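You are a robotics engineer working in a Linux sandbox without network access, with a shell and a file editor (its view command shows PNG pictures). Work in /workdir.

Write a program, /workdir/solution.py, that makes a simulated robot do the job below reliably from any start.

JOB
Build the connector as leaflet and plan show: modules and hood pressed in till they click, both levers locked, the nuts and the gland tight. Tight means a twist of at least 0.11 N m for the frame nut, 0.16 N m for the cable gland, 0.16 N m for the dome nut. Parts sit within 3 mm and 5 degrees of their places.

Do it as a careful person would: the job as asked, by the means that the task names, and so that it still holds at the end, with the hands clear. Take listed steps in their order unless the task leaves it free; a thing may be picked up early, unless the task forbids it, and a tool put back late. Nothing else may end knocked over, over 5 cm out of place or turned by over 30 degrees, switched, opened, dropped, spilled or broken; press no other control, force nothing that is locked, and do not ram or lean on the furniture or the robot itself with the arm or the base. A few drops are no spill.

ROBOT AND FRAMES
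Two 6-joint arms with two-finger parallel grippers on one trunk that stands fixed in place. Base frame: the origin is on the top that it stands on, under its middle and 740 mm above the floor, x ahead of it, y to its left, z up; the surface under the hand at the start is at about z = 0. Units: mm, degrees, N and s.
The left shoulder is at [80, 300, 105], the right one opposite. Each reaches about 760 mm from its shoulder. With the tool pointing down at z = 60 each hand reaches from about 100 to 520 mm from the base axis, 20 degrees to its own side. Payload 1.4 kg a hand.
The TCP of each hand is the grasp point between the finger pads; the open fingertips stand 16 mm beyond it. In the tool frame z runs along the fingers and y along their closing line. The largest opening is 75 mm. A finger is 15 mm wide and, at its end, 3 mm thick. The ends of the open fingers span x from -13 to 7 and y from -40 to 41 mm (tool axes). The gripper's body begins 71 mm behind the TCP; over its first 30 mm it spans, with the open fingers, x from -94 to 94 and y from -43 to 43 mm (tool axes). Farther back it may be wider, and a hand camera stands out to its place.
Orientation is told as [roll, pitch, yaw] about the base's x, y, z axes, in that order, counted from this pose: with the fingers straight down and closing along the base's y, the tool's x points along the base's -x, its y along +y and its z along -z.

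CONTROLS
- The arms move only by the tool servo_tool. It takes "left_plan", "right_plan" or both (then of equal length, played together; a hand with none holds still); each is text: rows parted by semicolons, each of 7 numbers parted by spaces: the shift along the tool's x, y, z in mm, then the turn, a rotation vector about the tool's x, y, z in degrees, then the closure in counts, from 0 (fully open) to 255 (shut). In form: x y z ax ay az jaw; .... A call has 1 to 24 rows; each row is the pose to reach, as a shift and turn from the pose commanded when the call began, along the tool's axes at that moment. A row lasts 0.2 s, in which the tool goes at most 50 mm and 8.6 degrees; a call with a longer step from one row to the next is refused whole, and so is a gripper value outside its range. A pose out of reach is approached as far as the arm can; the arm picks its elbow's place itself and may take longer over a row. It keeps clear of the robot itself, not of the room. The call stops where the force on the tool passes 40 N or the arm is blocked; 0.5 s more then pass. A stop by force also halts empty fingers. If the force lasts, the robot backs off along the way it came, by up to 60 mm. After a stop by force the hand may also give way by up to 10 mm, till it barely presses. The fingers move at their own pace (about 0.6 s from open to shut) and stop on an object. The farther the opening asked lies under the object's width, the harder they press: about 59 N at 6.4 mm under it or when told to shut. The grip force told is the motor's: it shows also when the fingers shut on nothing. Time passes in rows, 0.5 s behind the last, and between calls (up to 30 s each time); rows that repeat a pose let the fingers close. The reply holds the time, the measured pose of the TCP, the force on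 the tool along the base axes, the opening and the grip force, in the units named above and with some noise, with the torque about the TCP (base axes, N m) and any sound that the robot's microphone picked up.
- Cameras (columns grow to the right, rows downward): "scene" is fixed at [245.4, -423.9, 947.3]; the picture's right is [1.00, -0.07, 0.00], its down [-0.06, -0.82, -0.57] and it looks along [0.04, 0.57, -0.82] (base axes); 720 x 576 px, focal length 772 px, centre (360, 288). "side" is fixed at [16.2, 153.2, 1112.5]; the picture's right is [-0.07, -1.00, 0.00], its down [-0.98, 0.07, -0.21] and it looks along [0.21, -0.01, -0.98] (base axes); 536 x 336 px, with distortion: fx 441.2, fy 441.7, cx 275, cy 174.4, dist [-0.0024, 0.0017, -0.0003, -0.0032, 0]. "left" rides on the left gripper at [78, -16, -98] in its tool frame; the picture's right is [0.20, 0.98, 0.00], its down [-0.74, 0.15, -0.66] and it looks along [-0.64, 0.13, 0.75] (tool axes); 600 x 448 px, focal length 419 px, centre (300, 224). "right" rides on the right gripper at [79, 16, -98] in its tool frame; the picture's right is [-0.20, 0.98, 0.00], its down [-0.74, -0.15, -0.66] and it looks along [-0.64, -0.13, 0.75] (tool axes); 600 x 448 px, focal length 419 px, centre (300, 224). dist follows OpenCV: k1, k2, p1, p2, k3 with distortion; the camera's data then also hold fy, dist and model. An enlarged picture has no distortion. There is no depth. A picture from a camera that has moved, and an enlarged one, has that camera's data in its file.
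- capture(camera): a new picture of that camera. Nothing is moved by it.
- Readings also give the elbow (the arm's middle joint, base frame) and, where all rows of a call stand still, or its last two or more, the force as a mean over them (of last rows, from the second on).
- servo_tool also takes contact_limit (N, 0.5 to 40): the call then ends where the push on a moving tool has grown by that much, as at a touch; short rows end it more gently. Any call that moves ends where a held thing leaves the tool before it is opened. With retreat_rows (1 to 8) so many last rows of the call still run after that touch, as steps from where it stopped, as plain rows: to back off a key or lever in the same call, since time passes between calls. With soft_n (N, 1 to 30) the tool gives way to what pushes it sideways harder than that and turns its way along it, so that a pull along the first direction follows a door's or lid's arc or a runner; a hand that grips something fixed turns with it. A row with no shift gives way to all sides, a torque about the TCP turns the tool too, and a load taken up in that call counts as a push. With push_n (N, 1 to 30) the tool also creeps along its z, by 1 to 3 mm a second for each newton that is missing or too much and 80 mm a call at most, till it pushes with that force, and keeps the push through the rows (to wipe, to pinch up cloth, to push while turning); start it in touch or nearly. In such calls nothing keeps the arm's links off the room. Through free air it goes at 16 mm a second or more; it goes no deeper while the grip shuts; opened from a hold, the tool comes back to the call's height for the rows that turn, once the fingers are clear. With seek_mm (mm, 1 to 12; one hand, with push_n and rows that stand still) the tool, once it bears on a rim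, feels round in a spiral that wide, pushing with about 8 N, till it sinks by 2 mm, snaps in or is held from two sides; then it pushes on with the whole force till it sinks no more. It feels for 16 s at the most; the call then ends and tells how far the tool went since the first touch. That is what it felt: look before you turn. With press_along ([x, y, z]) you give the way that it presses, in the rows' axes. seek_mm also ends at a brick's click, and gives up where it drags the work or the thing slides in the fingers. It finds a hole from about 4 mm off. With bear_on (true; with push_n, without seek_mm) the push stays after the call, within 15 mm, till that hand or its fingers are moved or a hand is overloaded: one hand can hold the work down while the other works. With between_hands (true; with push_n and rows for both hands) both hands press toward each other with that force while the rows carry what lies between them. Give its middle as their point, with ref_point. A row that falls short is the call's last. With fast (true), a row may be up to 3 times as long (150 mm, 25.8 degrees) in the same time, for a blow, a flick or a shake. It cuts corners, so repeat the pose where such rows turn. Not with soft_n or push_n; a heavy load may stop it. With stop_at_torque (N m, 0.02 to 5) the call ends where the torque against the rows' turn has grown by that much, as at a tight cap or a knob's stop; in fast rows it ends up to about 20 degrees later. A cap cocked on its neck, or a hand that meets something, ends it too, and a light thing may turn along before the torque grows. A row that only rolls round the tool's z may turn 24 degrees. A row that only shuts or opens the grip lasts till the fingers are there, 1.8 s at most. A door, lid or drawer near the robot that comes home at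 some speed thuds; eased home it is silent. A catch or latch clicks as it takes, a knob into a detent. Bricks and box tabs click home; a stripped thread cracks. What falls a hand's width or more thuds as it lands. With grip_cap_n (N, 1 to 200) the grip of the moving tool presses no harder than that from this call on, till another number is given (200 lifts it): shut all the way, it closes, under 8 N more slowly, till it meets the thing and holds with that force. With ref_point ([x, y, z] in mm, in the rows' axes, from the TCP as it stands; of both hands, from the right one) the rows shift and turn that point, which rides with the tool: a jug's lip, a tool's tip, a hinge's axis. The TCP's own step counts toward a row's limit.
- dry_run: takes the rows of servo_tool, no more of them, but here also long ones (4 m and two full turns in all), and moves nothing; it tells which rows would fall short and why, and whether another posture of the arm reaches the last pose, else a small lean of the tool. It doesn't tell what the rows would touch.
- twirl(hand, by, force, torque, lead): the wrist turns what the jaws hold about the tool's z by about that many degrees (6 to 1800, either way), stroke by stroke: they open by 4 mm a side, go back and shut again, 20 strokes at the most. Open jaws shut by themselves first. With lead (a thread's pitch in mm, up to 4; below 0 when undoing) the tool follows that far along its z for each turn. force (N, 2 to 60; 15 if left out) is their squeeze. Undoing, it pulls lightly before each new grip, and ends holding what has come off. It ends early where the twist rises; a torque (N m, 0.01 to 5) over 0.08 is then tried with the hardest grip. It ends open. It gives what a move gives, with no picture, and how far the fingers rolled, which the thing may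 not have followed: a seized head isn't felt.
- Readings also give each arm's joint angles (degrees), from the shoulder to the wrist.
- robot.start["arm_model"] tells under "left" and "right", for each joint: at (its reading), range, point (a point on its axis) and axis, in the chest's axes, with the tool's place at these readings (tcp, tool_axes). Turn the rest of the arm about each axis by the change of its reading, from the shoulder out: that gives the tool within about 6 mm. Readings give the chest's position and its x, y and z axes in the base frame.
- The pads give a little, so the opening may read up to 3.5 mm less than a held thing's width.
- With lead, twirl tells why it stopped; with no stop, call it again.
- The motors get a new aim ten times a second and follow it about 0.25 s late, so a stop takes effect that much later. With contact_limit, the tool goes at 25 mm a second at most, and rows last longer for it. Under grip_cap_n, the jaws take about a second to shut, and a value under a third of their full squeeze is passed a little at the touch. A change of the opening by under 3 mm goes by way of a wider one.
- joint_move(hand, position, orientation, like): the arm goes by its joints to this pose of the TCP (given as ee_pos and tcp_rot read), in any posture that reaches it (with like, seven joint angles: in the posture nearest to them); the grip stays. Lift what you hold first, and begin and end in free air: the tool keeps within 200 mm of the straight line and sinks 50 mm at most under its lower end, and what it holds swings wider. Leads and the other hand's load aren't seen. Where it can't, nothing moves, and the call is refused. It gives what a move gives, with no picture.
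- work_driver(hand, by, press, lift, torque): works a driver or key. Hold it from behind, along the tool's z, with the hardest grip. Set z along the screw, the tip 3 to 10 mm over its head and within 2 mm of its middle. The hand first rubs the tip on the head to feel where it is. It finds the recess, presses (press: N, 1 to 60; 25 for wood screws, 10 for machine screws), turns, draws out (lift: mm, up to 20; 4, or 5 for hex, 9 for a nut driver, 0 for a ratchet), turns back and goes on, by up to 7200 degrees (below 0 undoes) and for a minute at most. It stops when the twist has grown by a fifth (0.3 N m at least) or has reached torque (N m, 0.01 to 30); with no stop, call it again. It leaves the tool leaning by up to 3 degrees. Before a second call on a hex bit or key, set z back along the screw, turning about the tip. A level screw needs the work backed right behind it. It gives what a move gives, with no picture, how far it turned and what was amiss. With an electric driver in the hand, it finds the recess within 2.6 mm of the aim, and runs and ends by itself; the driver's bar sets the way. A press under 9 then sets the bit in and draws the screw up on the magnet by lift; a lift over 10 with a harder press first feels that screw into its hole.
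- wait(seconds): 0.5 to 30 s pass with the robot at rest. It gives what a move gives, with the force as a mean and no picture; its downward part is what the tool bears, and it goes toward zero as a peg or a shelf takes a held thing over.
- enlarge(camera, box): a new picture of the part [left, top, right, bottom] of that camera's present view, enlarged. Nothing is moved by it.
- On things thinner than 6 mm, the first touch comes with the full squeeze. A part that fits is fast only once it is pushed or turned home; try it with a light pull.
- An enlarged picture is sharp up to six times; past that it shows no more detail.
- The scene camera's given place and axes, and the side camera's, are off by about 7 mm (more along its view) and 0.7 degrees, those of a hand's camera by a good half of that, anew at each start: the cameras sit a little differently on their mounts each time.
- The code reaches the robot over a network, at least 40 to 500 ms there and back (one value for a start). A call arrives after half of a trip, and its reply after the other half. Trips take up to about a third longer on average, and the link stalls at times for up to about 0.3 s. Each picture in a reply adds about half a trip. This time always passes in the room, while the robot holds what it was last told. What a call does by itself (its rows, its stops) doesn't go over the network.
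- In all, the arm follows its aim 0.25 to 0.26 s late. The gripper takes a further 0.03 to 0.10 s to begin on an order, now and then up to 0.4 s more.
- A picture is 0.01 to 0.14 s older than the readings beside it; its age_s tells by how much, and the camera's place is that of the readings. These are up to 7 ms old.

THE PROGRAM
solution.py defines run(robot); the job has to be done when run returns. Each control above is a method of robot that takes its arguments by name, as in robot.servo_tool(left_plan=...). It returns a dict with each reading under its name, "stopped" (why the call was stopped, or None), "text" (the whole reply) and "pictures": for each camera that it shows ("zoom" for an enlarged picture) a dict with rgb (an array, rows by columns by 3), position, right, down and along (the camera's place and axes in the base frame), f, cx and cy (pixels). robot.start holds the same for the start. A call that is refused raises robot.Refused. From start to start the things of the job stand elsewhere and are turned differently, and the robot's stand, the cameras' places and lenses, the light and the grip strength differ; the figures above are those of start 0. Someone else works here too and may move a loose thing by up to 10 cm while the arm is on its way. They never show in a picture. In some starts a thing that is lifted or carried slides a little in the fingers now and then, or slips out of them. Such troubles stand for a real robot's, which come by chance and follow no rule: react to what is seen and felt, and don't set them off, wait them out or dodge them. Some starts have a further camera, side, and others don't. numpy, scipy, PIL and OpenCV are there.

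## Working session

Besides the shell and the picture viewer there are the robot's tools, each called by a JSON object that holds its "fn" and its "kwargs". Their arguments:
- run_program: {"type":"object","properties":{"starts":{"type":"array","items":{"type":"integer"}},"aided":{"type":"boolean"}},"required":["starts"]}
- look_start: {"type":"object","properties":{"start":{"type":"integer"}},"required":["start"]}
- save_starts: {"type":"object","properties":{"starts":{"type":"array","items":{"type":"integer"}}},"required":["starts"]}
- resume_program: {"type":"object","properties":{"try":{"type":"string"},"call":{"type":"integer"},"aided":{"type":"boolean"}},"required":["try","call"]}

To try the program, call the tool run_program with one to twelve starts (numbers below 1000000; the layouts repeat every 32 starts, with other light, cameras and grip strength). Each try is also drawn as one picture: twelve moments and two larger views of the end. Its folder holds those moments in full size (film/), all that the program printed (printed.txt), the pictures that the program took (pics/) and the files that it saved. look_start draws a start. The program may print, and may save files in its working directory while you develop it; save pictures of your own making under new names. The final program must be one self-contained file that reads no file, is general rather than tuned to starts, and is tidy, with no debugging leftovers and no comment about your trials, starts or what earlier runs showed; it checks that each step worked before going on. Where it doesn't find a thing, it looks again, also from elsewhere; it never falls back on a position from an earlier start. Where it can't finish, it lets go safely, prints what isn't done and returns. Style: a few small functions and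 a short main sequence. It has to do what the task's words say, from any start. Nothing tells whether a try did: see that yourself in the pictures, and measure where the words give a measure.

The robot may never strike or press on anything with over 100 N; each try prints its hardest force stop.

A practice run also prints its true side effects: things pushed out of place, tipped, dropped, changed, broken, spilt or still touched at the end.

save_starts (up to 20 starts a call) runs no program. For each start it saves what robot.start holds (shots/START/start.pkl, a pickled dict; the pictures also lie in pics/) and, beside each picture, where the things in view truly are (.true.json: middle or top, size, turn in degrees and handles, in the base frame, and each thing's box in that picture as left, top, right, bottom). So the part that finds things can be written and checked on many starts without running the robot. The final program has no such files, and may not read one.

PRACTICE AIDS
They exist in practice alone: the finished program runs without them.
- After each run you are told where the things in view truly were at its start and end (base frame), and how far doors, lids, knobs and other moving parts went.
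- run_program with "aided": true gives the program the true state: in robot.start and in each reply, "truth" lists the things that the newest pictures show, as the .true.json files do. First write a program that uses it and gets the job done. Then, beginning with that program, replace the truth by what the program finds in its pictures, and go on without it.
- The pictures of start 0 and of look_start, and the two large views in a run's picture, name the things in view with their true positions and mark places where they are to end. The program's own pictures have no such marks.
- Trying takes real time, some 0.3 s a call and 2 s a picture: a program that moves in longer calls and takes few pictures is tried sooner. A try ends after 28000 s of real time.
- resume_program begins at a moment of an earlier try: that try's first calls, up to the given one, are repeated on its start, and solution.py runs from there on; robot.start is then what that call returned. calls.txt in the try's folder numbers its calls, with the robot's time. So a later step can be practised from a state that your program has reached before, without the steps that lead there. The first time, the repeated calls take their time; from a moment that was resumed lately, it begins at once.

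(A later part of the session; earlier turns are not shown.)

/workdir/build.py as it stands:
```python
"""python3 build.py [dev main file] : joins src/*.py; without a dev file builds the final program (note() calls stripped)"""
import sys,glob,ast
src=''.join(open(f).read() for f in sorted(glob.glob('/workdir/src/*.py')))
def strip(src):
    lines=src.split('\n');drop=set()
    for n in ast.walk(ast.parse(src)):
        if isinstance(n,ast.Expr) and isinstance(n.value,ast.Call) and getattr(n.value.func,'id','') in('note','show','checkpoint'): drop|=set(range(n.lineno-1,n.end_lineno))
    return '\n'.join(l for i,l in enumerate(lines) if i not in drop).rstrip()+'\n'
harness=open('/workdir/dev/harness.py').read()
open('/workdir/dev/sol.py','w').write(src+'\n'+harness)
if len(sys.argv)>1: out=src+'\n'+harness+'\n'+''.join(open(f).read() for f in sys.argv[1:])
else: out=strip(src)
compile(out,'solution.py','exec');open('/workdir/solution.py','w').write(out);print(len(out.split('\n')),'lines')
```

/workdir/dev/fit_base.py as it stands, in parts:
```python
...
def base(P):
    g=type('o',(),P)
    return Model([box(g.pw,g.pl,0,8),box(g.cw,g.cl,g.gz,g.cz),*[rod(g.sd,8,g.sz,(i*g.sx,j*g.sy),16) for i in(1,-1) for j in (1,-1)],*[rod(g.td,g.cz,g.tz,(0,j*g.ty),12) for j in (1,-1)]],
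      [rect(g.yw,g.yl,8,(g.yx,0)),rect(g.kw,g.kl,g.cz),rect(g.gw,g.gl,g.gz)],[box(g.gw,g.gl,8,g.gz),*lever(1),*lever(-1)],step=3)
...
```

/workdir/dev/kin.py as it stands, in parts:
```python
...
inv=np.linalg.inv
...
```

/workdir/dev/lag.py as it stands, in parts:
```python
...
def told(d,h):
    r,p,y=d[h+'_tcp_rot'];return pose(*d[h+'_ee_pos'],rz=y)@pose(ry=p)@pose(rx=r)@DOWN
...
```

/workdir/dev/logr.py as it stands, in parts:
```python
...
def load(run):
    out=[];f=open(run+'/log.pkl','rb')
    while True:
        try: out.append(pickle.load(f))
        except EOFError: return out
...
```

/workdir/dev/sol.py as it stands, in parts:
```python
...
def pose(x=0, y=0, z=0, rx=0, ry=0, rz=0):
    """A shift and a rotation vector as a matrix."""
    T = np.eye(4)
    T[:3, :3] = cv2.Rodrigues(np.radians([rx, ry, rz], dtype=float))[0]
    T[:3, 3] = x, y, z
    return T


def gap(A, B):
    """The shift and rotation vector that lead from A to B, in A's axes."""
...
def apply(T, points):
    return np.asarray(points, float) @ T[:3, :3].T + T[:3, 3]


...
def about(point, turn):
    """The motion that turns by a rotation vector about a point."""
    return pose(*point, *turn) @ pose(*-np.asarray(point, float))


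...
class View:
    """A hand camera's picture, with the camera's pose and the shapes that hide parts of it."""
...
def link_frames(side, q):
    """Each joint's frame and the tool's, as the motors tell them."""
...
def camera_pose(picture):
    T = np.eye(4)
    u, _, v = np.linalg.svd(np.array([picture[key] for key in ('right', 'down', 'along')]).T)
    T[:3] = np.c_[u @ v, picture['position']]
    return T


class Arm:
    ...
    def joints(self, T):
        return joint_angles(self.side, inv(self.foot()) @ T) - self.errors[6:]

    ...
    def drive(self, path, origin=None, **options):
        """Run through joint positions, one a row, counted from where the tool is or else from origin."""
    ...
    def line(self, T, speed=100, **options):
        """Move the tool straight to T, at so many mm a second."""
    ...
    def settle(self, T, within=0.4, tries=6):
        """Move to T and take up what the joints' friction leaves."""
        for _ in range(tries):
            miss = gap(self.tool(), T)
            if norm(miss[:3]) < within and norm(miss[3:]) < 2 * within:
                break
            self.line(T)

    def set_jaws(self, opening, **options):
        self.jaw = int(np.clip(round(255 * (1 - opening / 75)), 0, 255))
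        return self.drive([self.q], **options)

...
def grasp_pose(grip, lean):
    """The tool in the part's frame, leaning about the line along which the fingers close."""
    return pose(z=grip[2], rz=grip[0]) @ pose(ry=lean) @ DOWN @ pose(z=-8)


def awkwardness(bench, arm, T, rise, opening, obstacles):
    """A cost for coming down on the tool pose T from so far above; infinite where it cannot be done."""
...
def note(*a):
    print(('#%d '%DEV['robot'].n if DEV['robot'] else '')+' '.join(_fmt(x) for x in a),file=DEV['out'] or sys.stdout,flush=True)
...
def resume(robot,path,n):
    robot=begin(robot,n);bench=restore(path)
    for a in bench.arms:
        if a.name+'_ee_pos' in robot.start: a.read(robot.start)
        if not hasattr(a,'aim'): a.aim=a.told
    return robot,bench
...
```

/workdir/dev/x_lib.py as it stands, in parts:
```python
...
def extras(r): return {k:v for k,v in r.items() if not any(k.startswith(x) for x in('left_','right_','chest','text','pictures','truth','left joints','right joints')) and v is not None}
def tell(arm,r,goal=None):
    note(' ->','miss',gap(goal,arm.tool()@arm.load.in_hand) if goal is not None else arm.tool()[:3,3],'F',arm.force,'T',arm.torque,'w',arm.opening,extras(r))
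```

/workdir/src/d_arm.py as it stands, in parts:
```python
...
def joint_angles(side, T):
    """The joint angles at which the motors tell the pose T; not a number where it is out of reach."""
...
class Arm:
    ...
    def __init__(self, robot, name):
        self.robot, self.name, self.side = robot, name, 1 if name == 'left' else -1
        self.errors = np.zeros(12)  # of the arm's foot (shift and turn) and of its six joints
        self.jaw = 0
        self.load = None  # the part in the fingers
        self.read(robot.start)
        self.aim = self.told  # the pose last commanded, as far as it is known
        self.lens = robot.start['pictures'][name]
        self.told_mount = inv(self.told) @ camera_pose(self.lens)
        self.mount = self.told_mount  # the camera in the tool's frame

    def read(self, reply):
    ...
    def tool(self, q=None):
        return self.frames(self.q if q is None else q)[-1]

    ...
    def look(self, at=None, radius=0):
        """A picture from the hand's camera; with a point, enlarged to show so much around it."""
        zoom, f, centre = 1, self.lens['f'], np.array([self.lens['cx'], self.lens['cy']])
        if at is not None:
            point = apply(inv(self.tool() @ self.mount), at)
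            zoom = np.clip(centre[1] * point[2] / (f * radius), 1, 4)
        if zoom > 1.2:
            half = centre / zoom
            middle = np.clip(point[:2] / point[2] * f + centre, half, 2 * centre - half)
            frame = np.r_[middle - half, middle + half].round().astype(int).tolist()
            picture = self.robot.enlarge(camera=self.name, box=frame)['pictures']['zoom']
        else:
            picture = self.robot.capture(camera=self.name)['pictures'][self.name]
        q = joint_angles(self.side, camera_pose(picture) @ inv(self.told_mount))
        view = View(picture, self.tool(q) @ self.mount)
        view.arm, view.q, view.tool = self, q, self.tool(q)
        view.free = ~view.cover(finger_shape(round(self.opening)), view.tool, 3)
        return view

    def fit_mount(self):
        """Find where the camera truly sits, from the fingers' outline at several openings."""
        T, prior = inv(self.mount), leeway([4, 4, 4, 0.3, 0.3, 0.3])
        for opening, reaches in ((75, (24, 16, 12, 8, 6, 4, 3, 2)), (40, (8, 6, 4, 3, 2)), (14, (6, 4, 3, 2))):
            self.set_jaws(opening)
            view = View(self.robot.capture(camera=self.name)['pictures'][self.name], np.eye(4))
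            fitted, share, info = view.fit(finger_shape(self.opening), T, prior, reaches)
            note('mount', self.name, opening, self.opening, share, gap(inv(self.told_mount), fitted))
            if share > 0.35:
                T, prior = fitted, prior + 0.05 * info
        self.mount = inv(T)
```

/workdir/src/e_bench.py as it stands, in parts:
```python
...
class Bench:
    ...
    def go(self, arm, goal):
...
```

```bash
cd /workdir; cat > /tmp/a.py <<'E'
import sys;sys.path.insert(0,'/workdir/dev')
from lag import *
import kin
for run in ('017_start2','012_start5','009_start2','007_start2'):
  L=logr.load('runs/'+run);last=None;X0=None;A=[];B=[]
  for n,name,kw,d,t in L:
    if 'left_ee_pos' in d: 
        last=d;q=np.array(d['left_joint angles'])[[0,1,3,4,5,6]];A.append(gap(link_frames(1,q)[-1],told(d,'left')))
    p=d['pictures'].get('left')
    if p:
        X=inv(told(last,'left'))@camera_pose(p);X0=X if X0 is None else X0;B.append(gap(np.eye(4),X@inv(X0)))
        if run[:3]=='009' and n<40: print(n,B[-1],last['left_ee_pos'],p['position'],q)
  print(run,np.mean(A,0),np.std(A,0),'|',np.mean(B,0),np.std(B,0))
E
python3 /tmp/a.py
```

```text
017_start2 [-0.05 -0.04 -0.05  0.   -0.01 -0.  ] [0.21 0.18 0.2  0.05 0.05 0.05] | [-0.1   1.04  0.27 -0.01  0.01  0.04] [0.69 0.5  0.44 0.07 0.08 0.05]
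012_start5 [ 0.   -0.04 -0.12  0.   -0.   -0.01] [0.2  0.23 0.16 0.06 0.03 0.04] | [-0.64  0.11 -0.3   0.08  0.01 -0.02] [0.52 0.52 0.26 0.05 0.03 0.03]
0 [ 0.  0.  0.  0. -0.  0.] [397.6, 297.0, 115.1] [321.  280.  214.4] [ 0.4 25.8 75.3 80.1 89.8  0.3]
5 [-0.77  1.01 -0.31 -0.05 -0.   -0.  ] [282.0, 231.1, 149.5] [252.8 304.9 247.6] [ 26.   -3.2 102.2  81.3  89.9 -54.1]
8 [-0.68  0.79  0.03 -0.07 -0.04  0.08] [282.4, 229.0, 150.0] [252.9 302.9 247.7] [ 26.4  -3.  101.9  81.3  89.9 -53.8]
11 [-1.03  0.83  0.18 -0.04  0.04  0.  ] [284.0, 230.2, 150.3] [254.5 303.8 247.8] [ 26.   -2.8 101.6  81.3  89.9 -54.1]
14 [-0.55  1.16  0.21 -0.12  0.06  0.01] [281.5, 230.3, 149.9] [252.3 304.4 247.4] [ 26.2  -3.3 102.2  81.3  89.9 -54. ]
17 [-0.59  1.05 -0.03 -0.13  0.03  0.03] [282.0, 230.1, 148.7] [252.7 304.2 246.4] [ 26.2  -3.3 102.4  81.   89.9 -54. ]
20 [-0.85  0.91 -0.05 -0.09  0.03  0.05] [282.7, 230.0, 150.0] [253.6 303.7 247.9] [ 26.2  -2.9 101.8  81.5  89.9 -54. ]
23 [-0.68  1.09 -0.01 -0.09 -0.02  0.04] [282.7, 230.0, 149.9] [253.5 304.  247.6] [ 26.   -2.8 101.7  81.5  89.7 -53.8]
26 [-0.62  1.09 -0.19 -0.06 -0.05  0.05] [282.5, 230.0, 150.0] [252.1 304.1 247.5] [ 26.2  -3.5 102.3  80.9  90.1 -53.7]
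29 [-0.76  1.01 -0.08 -0.12  0.05  0.05] [283.4, 229.4, 149.9] [253.6 302.8 247.9] [ 26.4  -2.9 101.8  81.2  90.2 -53.7]
32 [-0.79  0.93  0.   -0.09  0.02  0.04] [283.1, 230.4, 149.9] [253.2 304.3 247.4] [ 26.   -3.1 102.   81.1  89.9 -53.9]
35 [-0.89  1.13  0.17 -0.07 -0.01  0.  ] [282.0, 229.6, 149.8] [253.3 303.6 247.3] [ 26.2  -3.1 102.   81.3  89.8 -54.1]
38 [-0.53  0.94 -0.06 -0.06  0.04  0.02] [284.4, 229.4, 149.5] [254.6 303.3 247.3] [ 26.   -2.5 101.5  81.3  89.8 -53.7]
009_start2 [-0.01  0.05 -0.07 -0.01 -0.    0.  ] [0.2  0.21 0.23 0.06 0.05 0.05] | [-0.68  0.93 -0.01 -0.07  0.    0.03] [0.2  0.24 0.13 0.05 0.04 0.02]
007_start2 [-0.01  0.   -0.01 -0.    0.01 -0.  ] [0.16 0.2  0.19 0.05 0.04 0.05] | [ 0.19  1.07  0.12 -0.    0.03  0.04] [0.66 0.52 0.27 0.07 0.05 0.03]
```

```bash
cd /workdir; python3 - <<'E'
s=open('src/d_arm.py').read()
s=s.replace("""        q = joint_angles(self.side, camera_pose(picture) @ inv(self.told_mount))
        view = View(picture, self.tool(q) @ self.mount)
        view.arm, view.q, view.tool = self, q, self.tool(q)
""","""        view = View(picture, self.tool() @ self.mount)
        view.arm, view.q, view.tool = self, self.q, self.tool()
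""")
s=s.replace("""        self.told_mount = inv(self.told) @ camera_pose(self.lens)
        self.mount = self.told_mount  # the camera in the tool's frame
""","""        self.mount = inv(self.told) @ camera_pose(self.lens)  # the camera in the tool's frame
""").replace("gap(inv(self.told_mount), fitted)","gap(inv(self.mount), fitted)")
open('src/d_arm.py','w').write(s)
E
cat >> dev/x_lib.py <<'E'
def truth_of(robot,arm,name):
    r=robot.capture(camera=arm.name);note('   truth',[(t['centre'],t.get('yaw'),t.get('tilt'),t.get('now')) for t in r.get('truth',[]) if name in t['name'] and (t['centre'][2]>30)])
E
cat > dev/m_x.py <<'E'
def run(robot):
    robot,bench=resume(robot,'/workdir/runs/017_start2/ck_nut.pkl',119)
    try:
        arm,part,seat,width=bench.tmp;truth_of(robot,arm,'nut')
        for k in range(7):
            r=arm.read(robot.twirl(hand=arm.name,by=360,force=20,torque=.15,lead=1));tell(arm,r);truth_of(robot,arm,'nut')
    except Exception: traceback.print_exc(file=sys.stdout)
E
python3 build.py dev/x_lib.py dev/m_x.py
```

```text
953 lines
```

{"fn": "resume_program", "kwargs": {"try": "017_start2", "call": 119, "aided": true}}

```text
start 2: the program ran to its end; ended at 296 s after 15 calls; force stops 0; side effects: conn frame is still touched; conn nut is still touched; picture: runs/018_start2/film.png
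truly, at the start (base frame, mm): module frame middle [154.0, 510.0, 11.0], turned -153.0 degrees; sealing bung middle [360.0, -59.0, 20.0], turned 168.0 degrees; frame nut middle [150.0, 201.0, 13.0], turned -148.0 degrees; frame nut middle [262.0, 372.0, 13.0], turned -77.0 degrees; power module middle [189.0, 132.0, 18.0], turned 57.0 degrees; air module middle [346.0, 340.0, 18.0], turned 125.0 degrees; signal module middle [466.0, -124.0, 18.0], turned -35.0 degrees; signal module middle [343.0, -200.0, 18.0], turned -15.0 degrees; air module middle [371.0, -112.0, 18.0], turned -104.0 degrees; power module middle [381.0, 228.0, 18.0], turned -90.0 degrees; connector hood middle [363.0, 460.0, 33.0], turned -97.0 degrees; cable gland middle [428.0, 298.0, 16.0], turned 140.0 degrees; dome nut middle [139.0, 35.0, 11.0], turned -68.0 degrees; left locking lever middle [283.0, 279.0, 41.0], turned to 35.0 degrees (shut 0.0, open 35.0); leaflet middle [582.0, 404.0, 133.0], turned -95.0 degrees; right locking lever middle [283.0, 101.0, 41.0], turned to 35.0 degrees (shut 0.0, open 35.0)
truly, at the end (base frame, mm): module frame middle [282.0, 191.0, 70.0], turned 90.0 degrees; sealing bung middle [360.0, -59.0, 20.0], turned 168.0 degrees; frame nut middle [283.0, 253.0, 88.0], turned 148.0 degrees; frame nut middle [262.0, 372.0, 13.0], turned -77.0 degrees; power module middle [189.0, 132.0, 18.0], turned 57.0 degrees; signal module middle [466.0, -124.0, 18.0], turned -35.0 degrees; signal module middle [343.0, -200.0, 18.0], turned -15.0 degrees; air module middle [371.0, -112.0, 18.0], turned -104.0 degrees; power module middle [381.0, 228.0, 18.0], turned -90.0 degrees; connector hood middle [363.0, 460.0, 33.0], turned -97.0 degrees; cable gland middle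 [428.0, 298.0, 16.0], turned 140.0 degrees; dome nut middle [139.0, 35.0, 11.0], turned -68.0 degrees; left locking lever middle [283.0, 279.0, 41.0], turned to 34.9 degrees (shut 0.0, open 35.0); right locking lever middle [283.0, 101.0, 41.0], turned to 35.0 degrees (shut 0.0, open 35.0); leaflet middle [582.0, 404.0, 133.0], turned -95.0 degrees; module holder middle [263.0, -65.0, 9.0], turned -90.0 degrees
truly, parts that move: left locking lever turns from 0 (shut) to 35 (open) degrees: 35 at the start, 34.9 to 35 on the way, 34.9 at the end; right locking lever turns from 0 (shut) to 35 (open) degrees: 35 at the start, 35 to 35 on the way, 35 at the end
```

```bash
cd /workdir; R=$(ls -d runs/* | tail -1); cut -c1-600 $R/dbg.txt
```

```text
#120    truth [([283.0, 254.0, 88.0], 151.0, 0, None)]
#121  -> miss [286.8 257.6 93.1] F [1.20 -0.30 1.30] T [-0.12 -0.17 0.09] w 25.80 {'stopped': 'the grip shut on nothing', 'clock': 281.9, 'fingers rolled': 0.0, 'strokes': 0}
#122    truth [([283.0, 253.0, 88.0], 148.0, 0, None)]
#123  -> miss [286.6 257.8 93.3] F [1.00 0.20 0.50] T [-0.12 -0.15 0.13] w 25.40 {'stopped': 'the jaws are shut, and hold nothing', 'clock': 284.3, 'fingers rolled': 0.0, 'strokes': 0}
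#124    truth [([283.0, 253.0, 88.0], 148.0, 0, None)]
#125  -> miss [286.6 258.0 93.4] F [1.70 -0.90 0.90] T [-0.06 -0.12 0.19] w 25.30 {'stopped': 'the jaws are shut, and hold nothing', 'clock': 286.6, 'fingers rolled': 0.0, 'strokes': 0}
#126    truth [([283.0, 253.0, 88.0], 148.0, 0, None)]
#127  -> miss [286.4 258.0 93.5] F [1.40 0.60 0.50] T [-0.09 -0.10 0.15] w 25.00 {'stopped': 'the jaws are shut, and hold nothing', 'clock': 288.9, 'fingers rolled': 0.0, 'strokes': 0}
#128    truth [([283.0, 253.0, 88.0], 147.0, 0, None)]
#129  -> miss [286.4 258.0 93.5] F [0.50 0.70 0.60] T [-0.09 -0.07 0.18] w 25.00 {'stopped': 'the jaws are shut, and hold nothing', 'clock': 291.2, 'fingers rolled': 0.0, 'strokes': 0}
#130    truth [([283.0, 253.0, 88.0], 147.0, 0, None)]
#131  -> miss [286.3 258.0 93.4] F [0.90 -0.40 1.80] T [-0.07 -0.01 0.18] w 24.90 {'stopped': 'the jaws are shut, and hold nothing', 'clock': 293.5, 'fingers rolled': 0.0, 'strokes': 0}
#132    truth [([283.0, 253.0, 88.0], 148.0, 0, None)]
#133  -> miss [286.3 258.1 93.5] F [1.90 0.40 1.70] T [-0.05 0.00 0.20] w 24.90 {'stopped': 'the jaws are shut, and hold nothing', 'clock': 295.8, 'fingers rolled': 0.0, 'strokes': 0}
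#134    truth [([283.0, 253.0, 88.0], 148.0, 0, None)]
```

```bash
cd /workdir; cat >> dev/x_lib.py <<'E'
def arc(bench,arm,centre,width,leans=(0,)):
    obstacles=bench.obstacles(*[p for p in bench.parts if p.seat is not None and norm(p.pose[:2,3]-centre[:2])<3 and p.name!='hood']);best=(0,)
    for lean in leans:
        G=grasp_pose((0,0,0),lean);ok=[awkwardness(bench,arm,pose(*centre,rz=a)@G,1,width+9,obstacles)<np.inf and arm.joints(pose(*centre,rz=a)@G)[5] for a in range(0,360,10)]
        for s in range(36):
            n=0
            while n<35 and ok[(s-n)%36] and (n==0 or abs(ok[(s-n)%36]-ok[(s-n+1)%36])<40): n+=1
            if min(n,16)-abs(lean)/12>best[0]: best=(min(n,16)-abs(lean)/12,lean,s*10,(min(n,16)-1)*10)
    note('arc',best);_,lean,a0,span=best
    return [pose(*centre,rz=a0-k)@grasp_pose((0,0,0),lean) for k in np.linspace(0,span,int(span/7.5)+1)]
def strokes(bench,arm,poses,width,count,torque,name,sink=1.5):
    robot=bench.robot
    for k in range(count):
        arm.set_jaws(width+9)
        i=int(np.argmin([norm(gap(arm.tool(),T)) for T in poses]))
        if k==0 and 0: arm.line(poses[i])
        arm.drive([arm.joints(T) for T in poses[i::-1]]);arm.settle(poses[0],.7,3)
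        r=arm.set_jaws(0);note('grip',arm.opening,gap(arm.tool(),poses[0]),arm.torque)
        r=arm.drive([arm.joints(pose(z=-sink*min(1,j/3))@T) for j,T in enumerate(poses)][1:],stop_at_torque=torque)
        note('stroke',k,gap(poses[0],arm.tool())[5],'F',arm.force,'T',arm.torque,extras(r));truth_of(robot,arm,name)
        if r['stopped']: yield r
E
cat > dev/m_x.py <<'E'
def run(robot):
    robot,bench=resume(robot,'/workdir/runs/017_start2/ck_nut.pkl',119)
    try:
        arm,part,seat,width=bench.tmp;truth_of(robot,arm,'nut')
        c=(arm.tool()@part.in_hand)[:3,3];arm.set_jaws(25);arm.load=None;part.seat=seat;part.pose=bench.base.pose@seat
        arm.line(pose(z=30)@arm.tool());truth_of(robot,arm,'nut')
        poses=arc(bench,arm,np.r_[c[:2],89.],15.5);bench.go(arm,arm.joints(pose(z=30)@poses[0]));arm.line(poses[0])
        n=0
        for r in strokes(bench,arm,poses,15.5,22,.2,'nut'):
            n+=1
            if n==3: break
    except Exception: traceback.print_exc(file=sys.stdout)
E
python3 build.py dev/x_lib.py dev/m_x.py
```

```text
979 lines
```

{"fn": "resume_program", "kwargs": {"try": "017_start2", "call": 119, "aided": true}}

```text
start 2: the program ran to its end; ended at 458 s after 115 calls; force stops 0; side effects: conn nut is still touched; picture: runs/019_start2/film.png
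truly, at the start (base frame, mm): module frame middle [154.0, 510.0, 11.0], turned -153.0 degrees; sealing bung middle [360.0, -59.0, 20.0], turned 168.0 degrees; frame nut middle [150.0, 201.0, 13.0], turned -148.0 degrees; frame nut middle [262.0, 372.0, 13.0], turned -77.0 degrees; power module middle [189.0, 132.0, 18.0], turned 57.0 degrees; air module middle [346.0, 340.0, 18.0], turned 125.0 degrees; signal module middle [466.0, -124.0, 18.0], turned -35.0 degrees; signal module middle [343.0, -200.0, 18.0], turned -15.0 degrees; air module middle [371.0, -112.0, 18.0], turned -104.0 degrees; power module middle [381.0, 228.0, 18.0], turned -90.0 degrees; connector hood middle [363.0, 460.0, 33.0], turned -97.0 degrees; cable gland middle [428.0, 298.0, 16.0], turned 140.0 degrees; dome nut middle [139.0, 35.0, 11.0], turned -68.0 degrees; left locking lever middle [283.0, 279.0, 41.0], turned to 35.0 degrees (shut 0.0, open 35.0); leaflet middle [582.0, 404.0, 133.0], turned -95.0 degrees; right locking lever middle [283.0, 101.0, 41.0], turned to 35.0 degrees (shut 0.0, open 35.0)
truly, at the end (base frame, mm): module frame middle [283.0, 190.0, 67.0], turned 90.0 degrees; sealing bung middle [360.0, -59.0, 20.0], turned 168.0 degrees; frame nut middle [283.0, 254.0, 83.0], turned 104.0 degrees; frame nut middle [262.0, 372.0, 13.0], turned -77.0 degrees; power module middle [189.0, 132.0, 18.0], turned 57.0 degrees; air module middle [346.0, 340.0, 18.0], turned 125.0 degrees; signal module middle [466.0, -124.0, 18.0], turned -35.0 degrees; signal module middle [343.0, -200.0, 18.0], turned -15.0 degrees; air module middle [371.0, -112.0, 18.0], turned -104.0 degrees; power module middle [381.0, 228.0, 18.0], turned -90.0 degrees; connector hood middle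 [363.0, 460.0, 33.0], turned -97.0 degrees; cable gland middle [428.0, 298.0, 16.0], turned 140.0 degrees; dome nut middle [139.0, 35.0, 11.0], turned -68.0 degrees; left locking lever middle [283.0, 279.0, 41.0], turned to 35.0 degrees (shut 0.0, open 35.0); right locking lever middle [283.0, 101.0, 41.0], turned to 35.0 degrees (shut 0.0, open 35.0); leaflet middle [582.0, 404.0, 133.0], turned -95.0 degrees
truly, parts that move: left locking lever turns from 0 (shut) to 35 (open) degrees: 35 at the start, 35 to 35 on the way, 35 at the end; right locking lever turns from 0 (shut) to 35 (open) degrees: 35 at the start, 35 to 35 on the way, 35 at the end
```

```bash
cd /workdir; R=$(ls -d runs/* | tail -1); cut -c1-300 $R/dbg.txt
```

```text
#120    truth [([283.0, 254.0, 88.0], 151.0, 0, None)]
#123    truth [([283.0, 254.0, 88.0], 151.0, 0, None)]
#123 arc (16.0, 0, 20, 150)
#128 grip 14.70 [0.36 -1.43 -0.68 0.40 -0.09 -0.11] [0.10 0.05 -0.04]
#129 stroke 0 149.53 F [-1.10 1.20 -0.20] T [-0.07 0.20 -0.05] {'clock': 250.4}
#130    truth [([283.0, 254.0, 87.0], 3.0, 0, None)]
#136 grip 14.30 [-1.06 -1.58 -0.17 0.31 -0.09 0.08] [-0.02 -0.05 0.01]
#137 stroke 1 149.33 F [0.60 0.50 -0.30] T [-0.02 0.06 -0.04] {'clock': 264.6}
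#138    truth [([283.0, 253.0, 87.0], -146.0, 0, None)]
#143 grip 14.60 [-0.19 -0.99 -0.27 0.32 -0.09 0.48] [0.00 -0.02 -0.03]
#144 stroke 2 149.53 F [3.90 -2.80 2.30] T [0.06 0.19 0.08] {'clock': 278.0}
#145    truth [([283.0, 254.0, 87.0], 64.0, 0, None)]
#149 grip 14.50 [-0.23 -1.51 -0.47 0.21 -0.09 0.18] [0.08 0.02 -0.05]
#150 stroke 3 149.43 F [3.60 -1.10 1.20] T [-0.18 0.04 0.07] {'clock': 290.7}
#151    truth [([283.0, 253.0, 86.0], -85.0, 0, None)]
#155 grip 14.50 [0.05 -1.72 -0.16 -0.10 0.00 -0.02] [0.08 0.04 0.01]
#156 stroke 4 149.22 F [1.20 -0.50 1.20] T [-0.16 -0.09 0.08] {'clock': 303.5}
#157    truth [([283.0, 253.0, 86.0], 125.0, 0, None)]
#162 grip 14.60 [-0.05 -1.77 0.22 0.30 0.01 -0.02] [0.11 0.04 -0.01]
#163 stroke 5 149.34 F [4.10 0.30 2.60] T [-0.09 0.15 -0.01] {'clock': 317.4}
#164    truth [([283.0, 253.0, 86.0], -25.0, 0, None)]
#168 grip 14.30 [-0.44 -1.89 -0.08 0.20 0.11 -0.12] [0.10 0.04 -0.04]
#169 stroke 6 149.13 F [0.50 0.10 0.20] T [-0.11 -0.02 0.08] {'clock': 330.9}
#170    truth [([283.0, 253.0, 85.0], -174.0, 0, None)]
#174 grip 14.80 [0.10 -1.51 0.02 0.31 0.01 0.48] [0.08 0.05 -0.04]
#175 stroke 7 149.43 F [1.70 -0.40 1.00] T [-0.11 0.02 0.07] {'clock': 344.6}
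#176    truth [([283.0, 253.0, 85.0], 35.0, 0, None)]
#180 grip 14.70 [-0.15 -1.19 -0.20 0.30 0.21 -0.12] [0.11 0.05 -0.02]
#181 stroke 8 149.12 F [2.20 -0.90 1.40] T [-0.19 0.00 0.11] {'clock': 358.9}
#182    truth [([283.0, 253.0, 85.0], -115.0, 0, None)]
#186 grip 14.70 [-0.09 -1.57 -0.45 0.31 -0.29 0.29] [0.13 -0.02 -0.03]
#187 stroke 9 149.33 F [1.40 -0.60 0.30] T [-0.13 0.07 0.10] {'clock': 373.2}
#188    truth [([283.0, 253.0, 84.0], 95.0, 0, None)]
#192 grip 14.50 [-0.03 -1.45 -0.17 0.31 -0.09 0.28] [0.12 0.04 -0.03]
#193 stroke 10 149.63 F [2.00 -1.20 -0.10] T [-0.14 0.12 0.05] {'clock': 386.9}
#194    truth [([283.0, 253.0, 84.0], -55.0, 0, None)]
#199 grip 14.30 [-0.33 -1.56 -0.49 0.51 0.01 0.08] [0.07 0.00 -0.02]
#200 stroke 11 149.43 F [5.10 -0.40 1.70] T [-0.01 0.03 0.07] {'clock': 401.2}
#201    truth [([283.0, 254.0, 84.0], 155.0, 0, None)]
#207 grip 14.60 [-0.33 -1.25 0.11 0.51 0.01 0.08] [-0.03 0.05 -0.02]
#208 stroke 12 149.33 F [0.10 -0.90 2.40] T [0.01 -0.02 0.04] {'clock': 416.1}
#209    truth [([283.0, 254.0, 83.0], 5.0, 0, None)]
#215 grip 14.00 [0.30 -1.24 0.41 0.31 0.11 0.08] [0.08 0.02 -0.01]
#216 stroke 13 149.53 F [-0.70 -1.20 0.60] T [-0.11 0.09 0.09] {'clock': 431.4}
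#217    truth [([283.0, 253.0, 83.0], -145.0, 0, None)]
#221 grip 14.30 [0.11 -1.62 -0.20 0.41 0.11 0.08] [0.05 0.07 -0.05]
#222 stroke 14 104.11 F [-0.90 0.80 0.00] T [-0.05 0.11 -0.10] {'stopped': 'stopped in row 15 (left hand): the torque grew by the amount asked; the commanded pose is now the measured one', 'clock': 445.1, 'stopped in row 15 (left hand)': 'the torque grew by the amount asked; the commanded pose is no
#223    truth [([283.0, 254.0, 83.0], 110.0, 0, None)]
#227 grip 14.80 [-0.73 -1.58 -0.26 0.31 -0.19 0.29] [0.01 -0.18 0.01]
#228 stroke 15 3.82 F [0.50 0.50 0.30] T [-0.21 -0.02 -0.05] {'stopped': 'stopped in row 3 (left hand): the torque grew by the amount asked; the commanded pose is now the measured one', 'clock': 452.9, 'stopped in row 3 (left hand)': 'the torque grew by the amount asked; the commanded pose is now th
#229    truth [([283.0, 254.0, 83.0], 107.0, 0, None)]
#232 grip 14.60 [-0.44 -1.28 -0.48 0.40 -0.09 -0.31] [-0.05 0.04 0.01]
#233 stroke 16 3.21 F [1.30 0.00 1.20] T [-0.19 -0.10 -0.14] {'stopped': 'stopped in row 2 (left hand): the torque grew by the amount asked; the commanded pose is now the measured one', 'clock': 457.3, 'stopped in row 2 (left hand)': 'the torque grew by the amount asked; the commanded pose is now th
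#234    truth [([283.0, 254.0, 83.0], 104.0, 0, None)]
```

```bash
cd /workdir; cat >> dev/x_lib.py <<'E'
def extras(r): return {k:(v[:70] if isinstance(v,str) else v) for k,v in r.items() if not any(k.startswith(x) for x in('left_','right_','chest','text','pictures','truth','left joints','right joints','stopped in','clock')) and v is not None}
def overtwist(robot,arm,name,centre,steps):
    T0=arm.tool();tot=0
    for d in steps:
        tot+=d;T=arm.tool();r=arm.drive([arm.joints(about(centre,(0,0,-d))@T)]*3)
        w=apply(arm.told,(-44,0,0));t7=(arm.torque+np.cross(arm.told[:3,3]-w,arm.force)/1000)@arm.told[:3,2]
        tr=[(t['centre'][2],t['yaw']) for t in robot.capture(camera=arm.name).get('truth',[]) if name in t['name'] and t['centre'][2]>30]
        note('cmd',tot,'hand',gap(T0,arm.tool())[5],'Tz',arm.torque[2],'t7',t7,'F',arm.force,tr,extras(r))
E
cat > dev/m_x.py <<'E'
def run(robot):
    robot,bench=resume(robot,'/workdir/runs/017_start2/ck_nut.pkl',221)
    try:
        arm,part,seat,width=bench.tmp;arm.load=None;arm.jaw=255;arm.aim=arm.told;c=apply(arm.tool(),(0,0,8));truth_of(robot,arm,'nut')
        overtwist(robot,arm,'nut',c,[8]*8+[5]*5+[2]*14+[4]*12)
    except Exception: traceback.print_exc(file=sys.stdout)
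E
python3 build.py dev/x_lib.py dev/m_x.py
```

```text
981 lines
```

{"fn": "resume_program", "kwargs": {"try": "019_start2", "call": 221, "aided": true}}

```text
start 2: the program ran to its end; ended at 490 s after 79 calls; force stops 0; side effects: conn nut is still touched; picture: runs/020_start2/film.png
truly, at the start (base frame, mm): module frame middle [154.0, 510.0, 11.0], turned -153.0 degrees; sealing bung middle [360.0, -59.0, 20.0], turned 168.0 degrees; frame nut middle [150.0, 201.0, 13.0], turned -148.0 degrees; frame nut middle [262.0, 372.0, 13.0], turned -77.0 degrees; power module middle [189.0, 132.0, 18.0], turned 57.0 degrees; air module middle [346.0, 340.0, 18.0], turned 125.0 degrees; signal module middle [466.0, -124.0, 18.0], turned -35.0 degrees; signal module middle [343.0, -200.0, 18.0], turned -15.0 degrees; air module middle [371.0, -112.0, 18.0], turned -104.0 degrees; power module middle [381.0, 228.0, 18.0], turned -90.0 degrees; connector hood middle [363.0, 460.0, 33.0], turned -97.0 degrees; cable gland middle [428.0, 298.0, 16.0], turned 140.0 degrees; dome nut middle [139.0, 35.0, 11.0], turned -68.0 degrees; left locking lever middle [283.0, 279.0, 41.0], turned to 35.0 degrees (shut 0.0, open 35.0); leaflet middle [582.0, 404.0, 133.0], turned -95.0 degrees; right locking lever middle [283.0, 101.0, 41.0], turned to 35.0 degrees (shut 0.0, open 35.0)
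truly, at the end (base frame, mm): module frame middle [283.0, 190.0, 67.0], turned 90.0 degrees; sealing bung middle [360.0, -59.0, 20.0], turned 168.0 degrees; frame nut middle [283.0, 254.0, 83.0], turned 86.0 degrees; frame nut middle [262.0, 372.0, 13.0], turned -77.0 degrees; power module middle [189.0, 132.0, 18.0], turned 57.0 degrees; signal module middle [466.0, -124.0, 18.0], turned -35.0 degrees; signal module middle [343.0, -200.0, 18.0], turned -15.0 degrees; air module middle [371.0, -112.0, 18.0], turned -104.0 degrees; power module middle [381.0, 228.0, 18.0], turned -90.0 degrees; connector hood middle [363.0, 460.0, 33.0], turned -97.0 degrees; cable gland middle [428.0, 298.0, 16.0], turned 140.0 degrees; dome nut middle [139.0, 35.0, 11.0], turned -68.0 degrees; left locking lever middle [283.0, 279.0, 41.0], turned to 35.0 degrees (shut 0.0, open 35.0); right locking lever middle [283.0, 101.0, 41.0], turned to 35.0 degrees (shut 0.0, open 35.0); leaflet middle [582.0, 404.0, 133.0], turned -95.0 degrees; module holder middle [263.0, -65.0, 9.0], turned -90.0 degrees
truly, parts that move: left locking lever turns from 0 (shut) to 35 (open) degrees: 35 at the start, 35 to 35 on the way, 35 at the end; right locking lever turns from 0 (shut) to 35 (open) degrees: 35 at the start, 35 to 35 on the way, 35 at the end
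```

```bash
cd /workdir; R=$(ls -d runs/* | tail -1); cut -c1-200 $R/dbg.txt
```

```text
#222    truth [([283.0, 254.0, 83.0], -146.0, 0, None)]
#224 cmd 8 hand 7.30 Tz 0.04 t7 -0.07 F [-0.10 -0.70 0.50] [(83.0, -153.0)] {}
#226 cmd 16 hand 15.00 Tz 0.05 t7 -0.07 F [0.60 -0.50 -1.50] [(83.0, -161.0)] {}
#228 cmd 24 hand 23.10 Tz 0.05 t7 -0.03 F [-1.20 0.60 1.00] [(83.0, -169.0)] {}
#230 cmd 32 hand 31.29 Tz 0.02 t7 0.01 F [0.70 0.50 -0.30] [(83.0, -177.0)] {}
#232 cmd 40 hand 39.09 Tz 0.07 t7 -0.01 F [0.40 1.40 -0.50] [(83.0, 175.0)] {}
#234 cmd 48 hand 47.09 Tz 0.03 t7 -0.04 F [-0.20 -0.20 0.70] [(83.0, 167.0)] {}
#236 cmd 56 hand 55.09 Tz 0.07 t7 -0.04 F [0.90 0.10 0.80] [(83.0, 159.0)] {}
#238 cmd 64 hand 62.89 Tz 0.05 t7 -0.02 F [1.40 -0.50 0.00] [(83.0, 151.0)] {}
#240 cmd 69 hand 68.19 Tz 0.04 t7 -0.01 F [1.20 -0.20 -0.90] [(83.0, 146.0)] {}
#242 cmd 74 hand 72.99 Tz 0.02 t7 0.04 F [1.80 -0.20 -0.50] [(83.0, 141.0)] {}
#244 cmd 79 hand 78.19 Tz 0.06 t7 0.01 F [1.90 0.10 0.20] [(83.0, 136.0)] {}
#246 cmd 84 hand 83.09 Tz 0.03 t7 0.06 F [2.30 0.00 -0.20] [(83.0, 131.0)] {}
#248 cmd 89 hand 87.69 Tz 0.09 t7 -0.00 F [2.10 0.20 -0.60] [(83.0, 127.0)] {}
#250 cmd 91 hand 89.59 Tz 0.12 t7 -0.09 F [0.60 0.60 0.10] [(83.0, 125.0)] {}
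#252 cmd 93 hand 91.49 Tz 0.11 t7 -0.04 F [1.50 0.90 -0.60] [(83.0, 123.0)] {}
#254 cmd 95 hand 93.59 Tz 0.12 t7 -0.03 F [2.20 0.50 -0.20] [(83.0, 121.0)] {}
#256 cmd 97 hand 95.39 Tz 0.14 t7 -0.03 F [2.50 0.50 1.20] [(83.0, 119.0)] {}
#258 cmd 99 hand 97.59 Tz 0.09 t7 -0.01 F [2.00 -0.80 0.90] [(83.0, 117.0)] {}
#260 cmd 101 hand 99.29 Tz 0.13 t7 -0.05 F [2.00 -0.10 0.70] [(83.0, 116.0)] {}
#262 cmd 103 hand 101.29 Tz 0.17 t7 -0.07 F [2.40 -1.20 1.50] [(83.0, 114.0)] {}
#264 cmd 105 hand 102.99 Tz 0.16 t7 -0.15 F [0.30 -0.50 1.20] [(83.0, 112.0)] {}
#266 cmd 107 hand 104.99 Tz 0.19 t7 -0.10 F [2.00 0.50 1.30] [(83.0, 111.0)] {}
#268 cmd 109 hand 106.98 Tz 0.24 t7 -0.16 F [2.00 -0.10 0.80] [(83.0, 109.0)] {}
#270 cmd 111 hand 108.69 Tz 0.19 t7 -0.09 F [2.20 -0.20 1.60] [(83.0, 107.0)] {}
#272 cmd 113 hand 110.89 Tz 0.21 t7 -0.10 F [2.50 -0.50 0.70] [(83.0, 105.0)] {}
#274 cmd 115 hand 112.49 Tz 0.23 t7 -0.15 F [1.80 0.00 0.80] [(83.0, 104.0)] {}
#276 cmd 117 hand 114.78 Tz 0.26 t7 -0.18 F [1.80 -0.60 1.00] [(83.0, 102.0)] {}
#278 cmd 121 hand 118.19 Tz 0.27 t7 -0.19 F [1.80 -0.20 1.30] [(83.0, 99.0)] {}
#280 cmd 125 hand 122.09 Tz 0.29 t7 -0.20 F [2.20 0.30 0.80] [(83.0, 95.0)] {}
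#282 cmd 129 hand 125.78 Tz 0.53 t7 -0.38 F [2.60 -2.80 2.70] [(83.0, 92.0)] {}
#284 cmd 133 hand 129.88 Tz 0.39 t7 -0.26 F [2.80 -0.90 0.50] [(83.0, 90.0)] {}
#286 cmd 137 hand 134.08 Tz 0.42 t7 -0.33 F [1.90 -0.90 1.00] [(83.0, 87.0)] {}
#288 cmd 141 hand 138.18 Tz 0.38 t7 -0.26 F [2.20 -1.60 1.70] [(83.0, 87.0)] {}
#290 cmd 145 hand 142.38 Tz 0.33 t7 -0.26 F [0.90 -1.40 1.20] [(83.0, 86.0)] {}
#292 cmd 149 hand 146.58 Tz 0.31 t7 -0.22 F [1.50 -1.30 1.20] [(83.0, 86.0)] {}
#294 cmd 153 hand 151.18 Tz 0.26 t7 -0.20 F [1.00 -0.90 0.80] [(83.0, 86.0)] {}
#296 cmd 157 hand 155.19 Tz 0.19 t7 -0.13 F [1.40 -0.70 0.80] [(83.0, 86.0)] {}
#298 cmd 161 hand 156.19 Tz 0.26 t7 -0.06 F [3.60 -2.80 2.30] [(83.0, 86.0)] {'left hand out of reach, approached as far as the arm can': 'row 1 (row 1: joint 6 at its end (1 is at the shoulder); shor
#300 cmd 165 hand 156.38 Tz 0.18 t7 -0.18 F [0.40 0.30 -0.90] [(83.0, 86.0)] {'left hand out of reach, approached as far as the arm can': 'row 1 (row 1: joint 6 at its end (1 is at the shoulder); shor
```

```bash
cd /workdir && ls && ls src dev runs && wc -l src/*.py dev/*.py && cat build.py
```

```text
build.py
dev
kin0.py
pics
runs
shots
solution.py
src
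start0
summ.py
summ2.py
truth_all.pkl
dev:
__pycache__
arm_2left.pkl
arm_5left.pkl
arm_5right.pkl
armerr.py
basefit.pkl
calls.py
finger.pkl
fit_base.py
fit_finger.py
harness.py
joint.pkl
joint.py
kin.py
lag.py
logr.py
m_cal.py
m_x.py
mont.py
ortho.py
sol.py
vis.py
x_lib.py

runs:
002_start1
004_start4
005_start4
006_start4
007_start2
008_start5
009_start2
010_start0
011_start15
011_start5
011_start9
012_start5
013_start5
014_start5
015_start5
016_start5
017_start2
018_start2
019_start2
020_start2

src:
a_geometry.py
b_view.py
c_shapes.py
d_arm.py
e_bench.py
g_handle.py
   147 src/a_geometry.py
   117 src/b_view.py
    74 src/c_shapes.py
   167 src/d_arm.py
   205 src/e_bench.py
   138 src/g_handle.py
    37 dev/armerr.py
     8 dev/calls.py
    24 dev/fit_base.py
    48 dev/fit_finger.py
    75 dev/harness.py
    93 dev/joint.py
    57 dev/kin.py
    24 dev/lag.py
    35 dev/logr.py
     7 dev/m_cal.py
     6 dev/m_x.py
    11 dev/mont.py
    15 dev/ortho.py
   924 dev/sol.py
   108 dev/vis.py
    49 dev/x_lib.py
  2369 total
"""python3 build.py [dev main file] : joins src/*.py; without a dev file builds the final program (note() calls stripped)"""
import sys,glob,ast
src=''.join(open(f).read() for f in sorted(glob.glob('/workdir/src/*.py')))
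def strip(src):
    lines=src.split('\n');drop=set()
    for n in ast.walk(ast.parse(src)):
        if isinstance(n,ast.Expr) and isinstance(n.value,ast.Call) and getattr(n.value.func,'id','') in('note','show','checkpoint'): drop|=set(range(n.lineno-1,n.end_lineno))
    return '\n'.join(l for i,l in enumerate(lines) if i not in drop).rstrip()+'\n'
harness=open('/workdir/dev/harness.py').read()
open('/workdir/dev/sol.py','w').write(src+'\n'+harness)
if len(sys.argv)>1: out=src+'\n'+harness+'\n'+''.join(open(f).read() for f in sys.argv[1:])
else: out=strip(src)
compile(out,'solution.py','exec');open('/workdir/solution.py','w').write(out);print(len(out.split('\n')),'lines')
```

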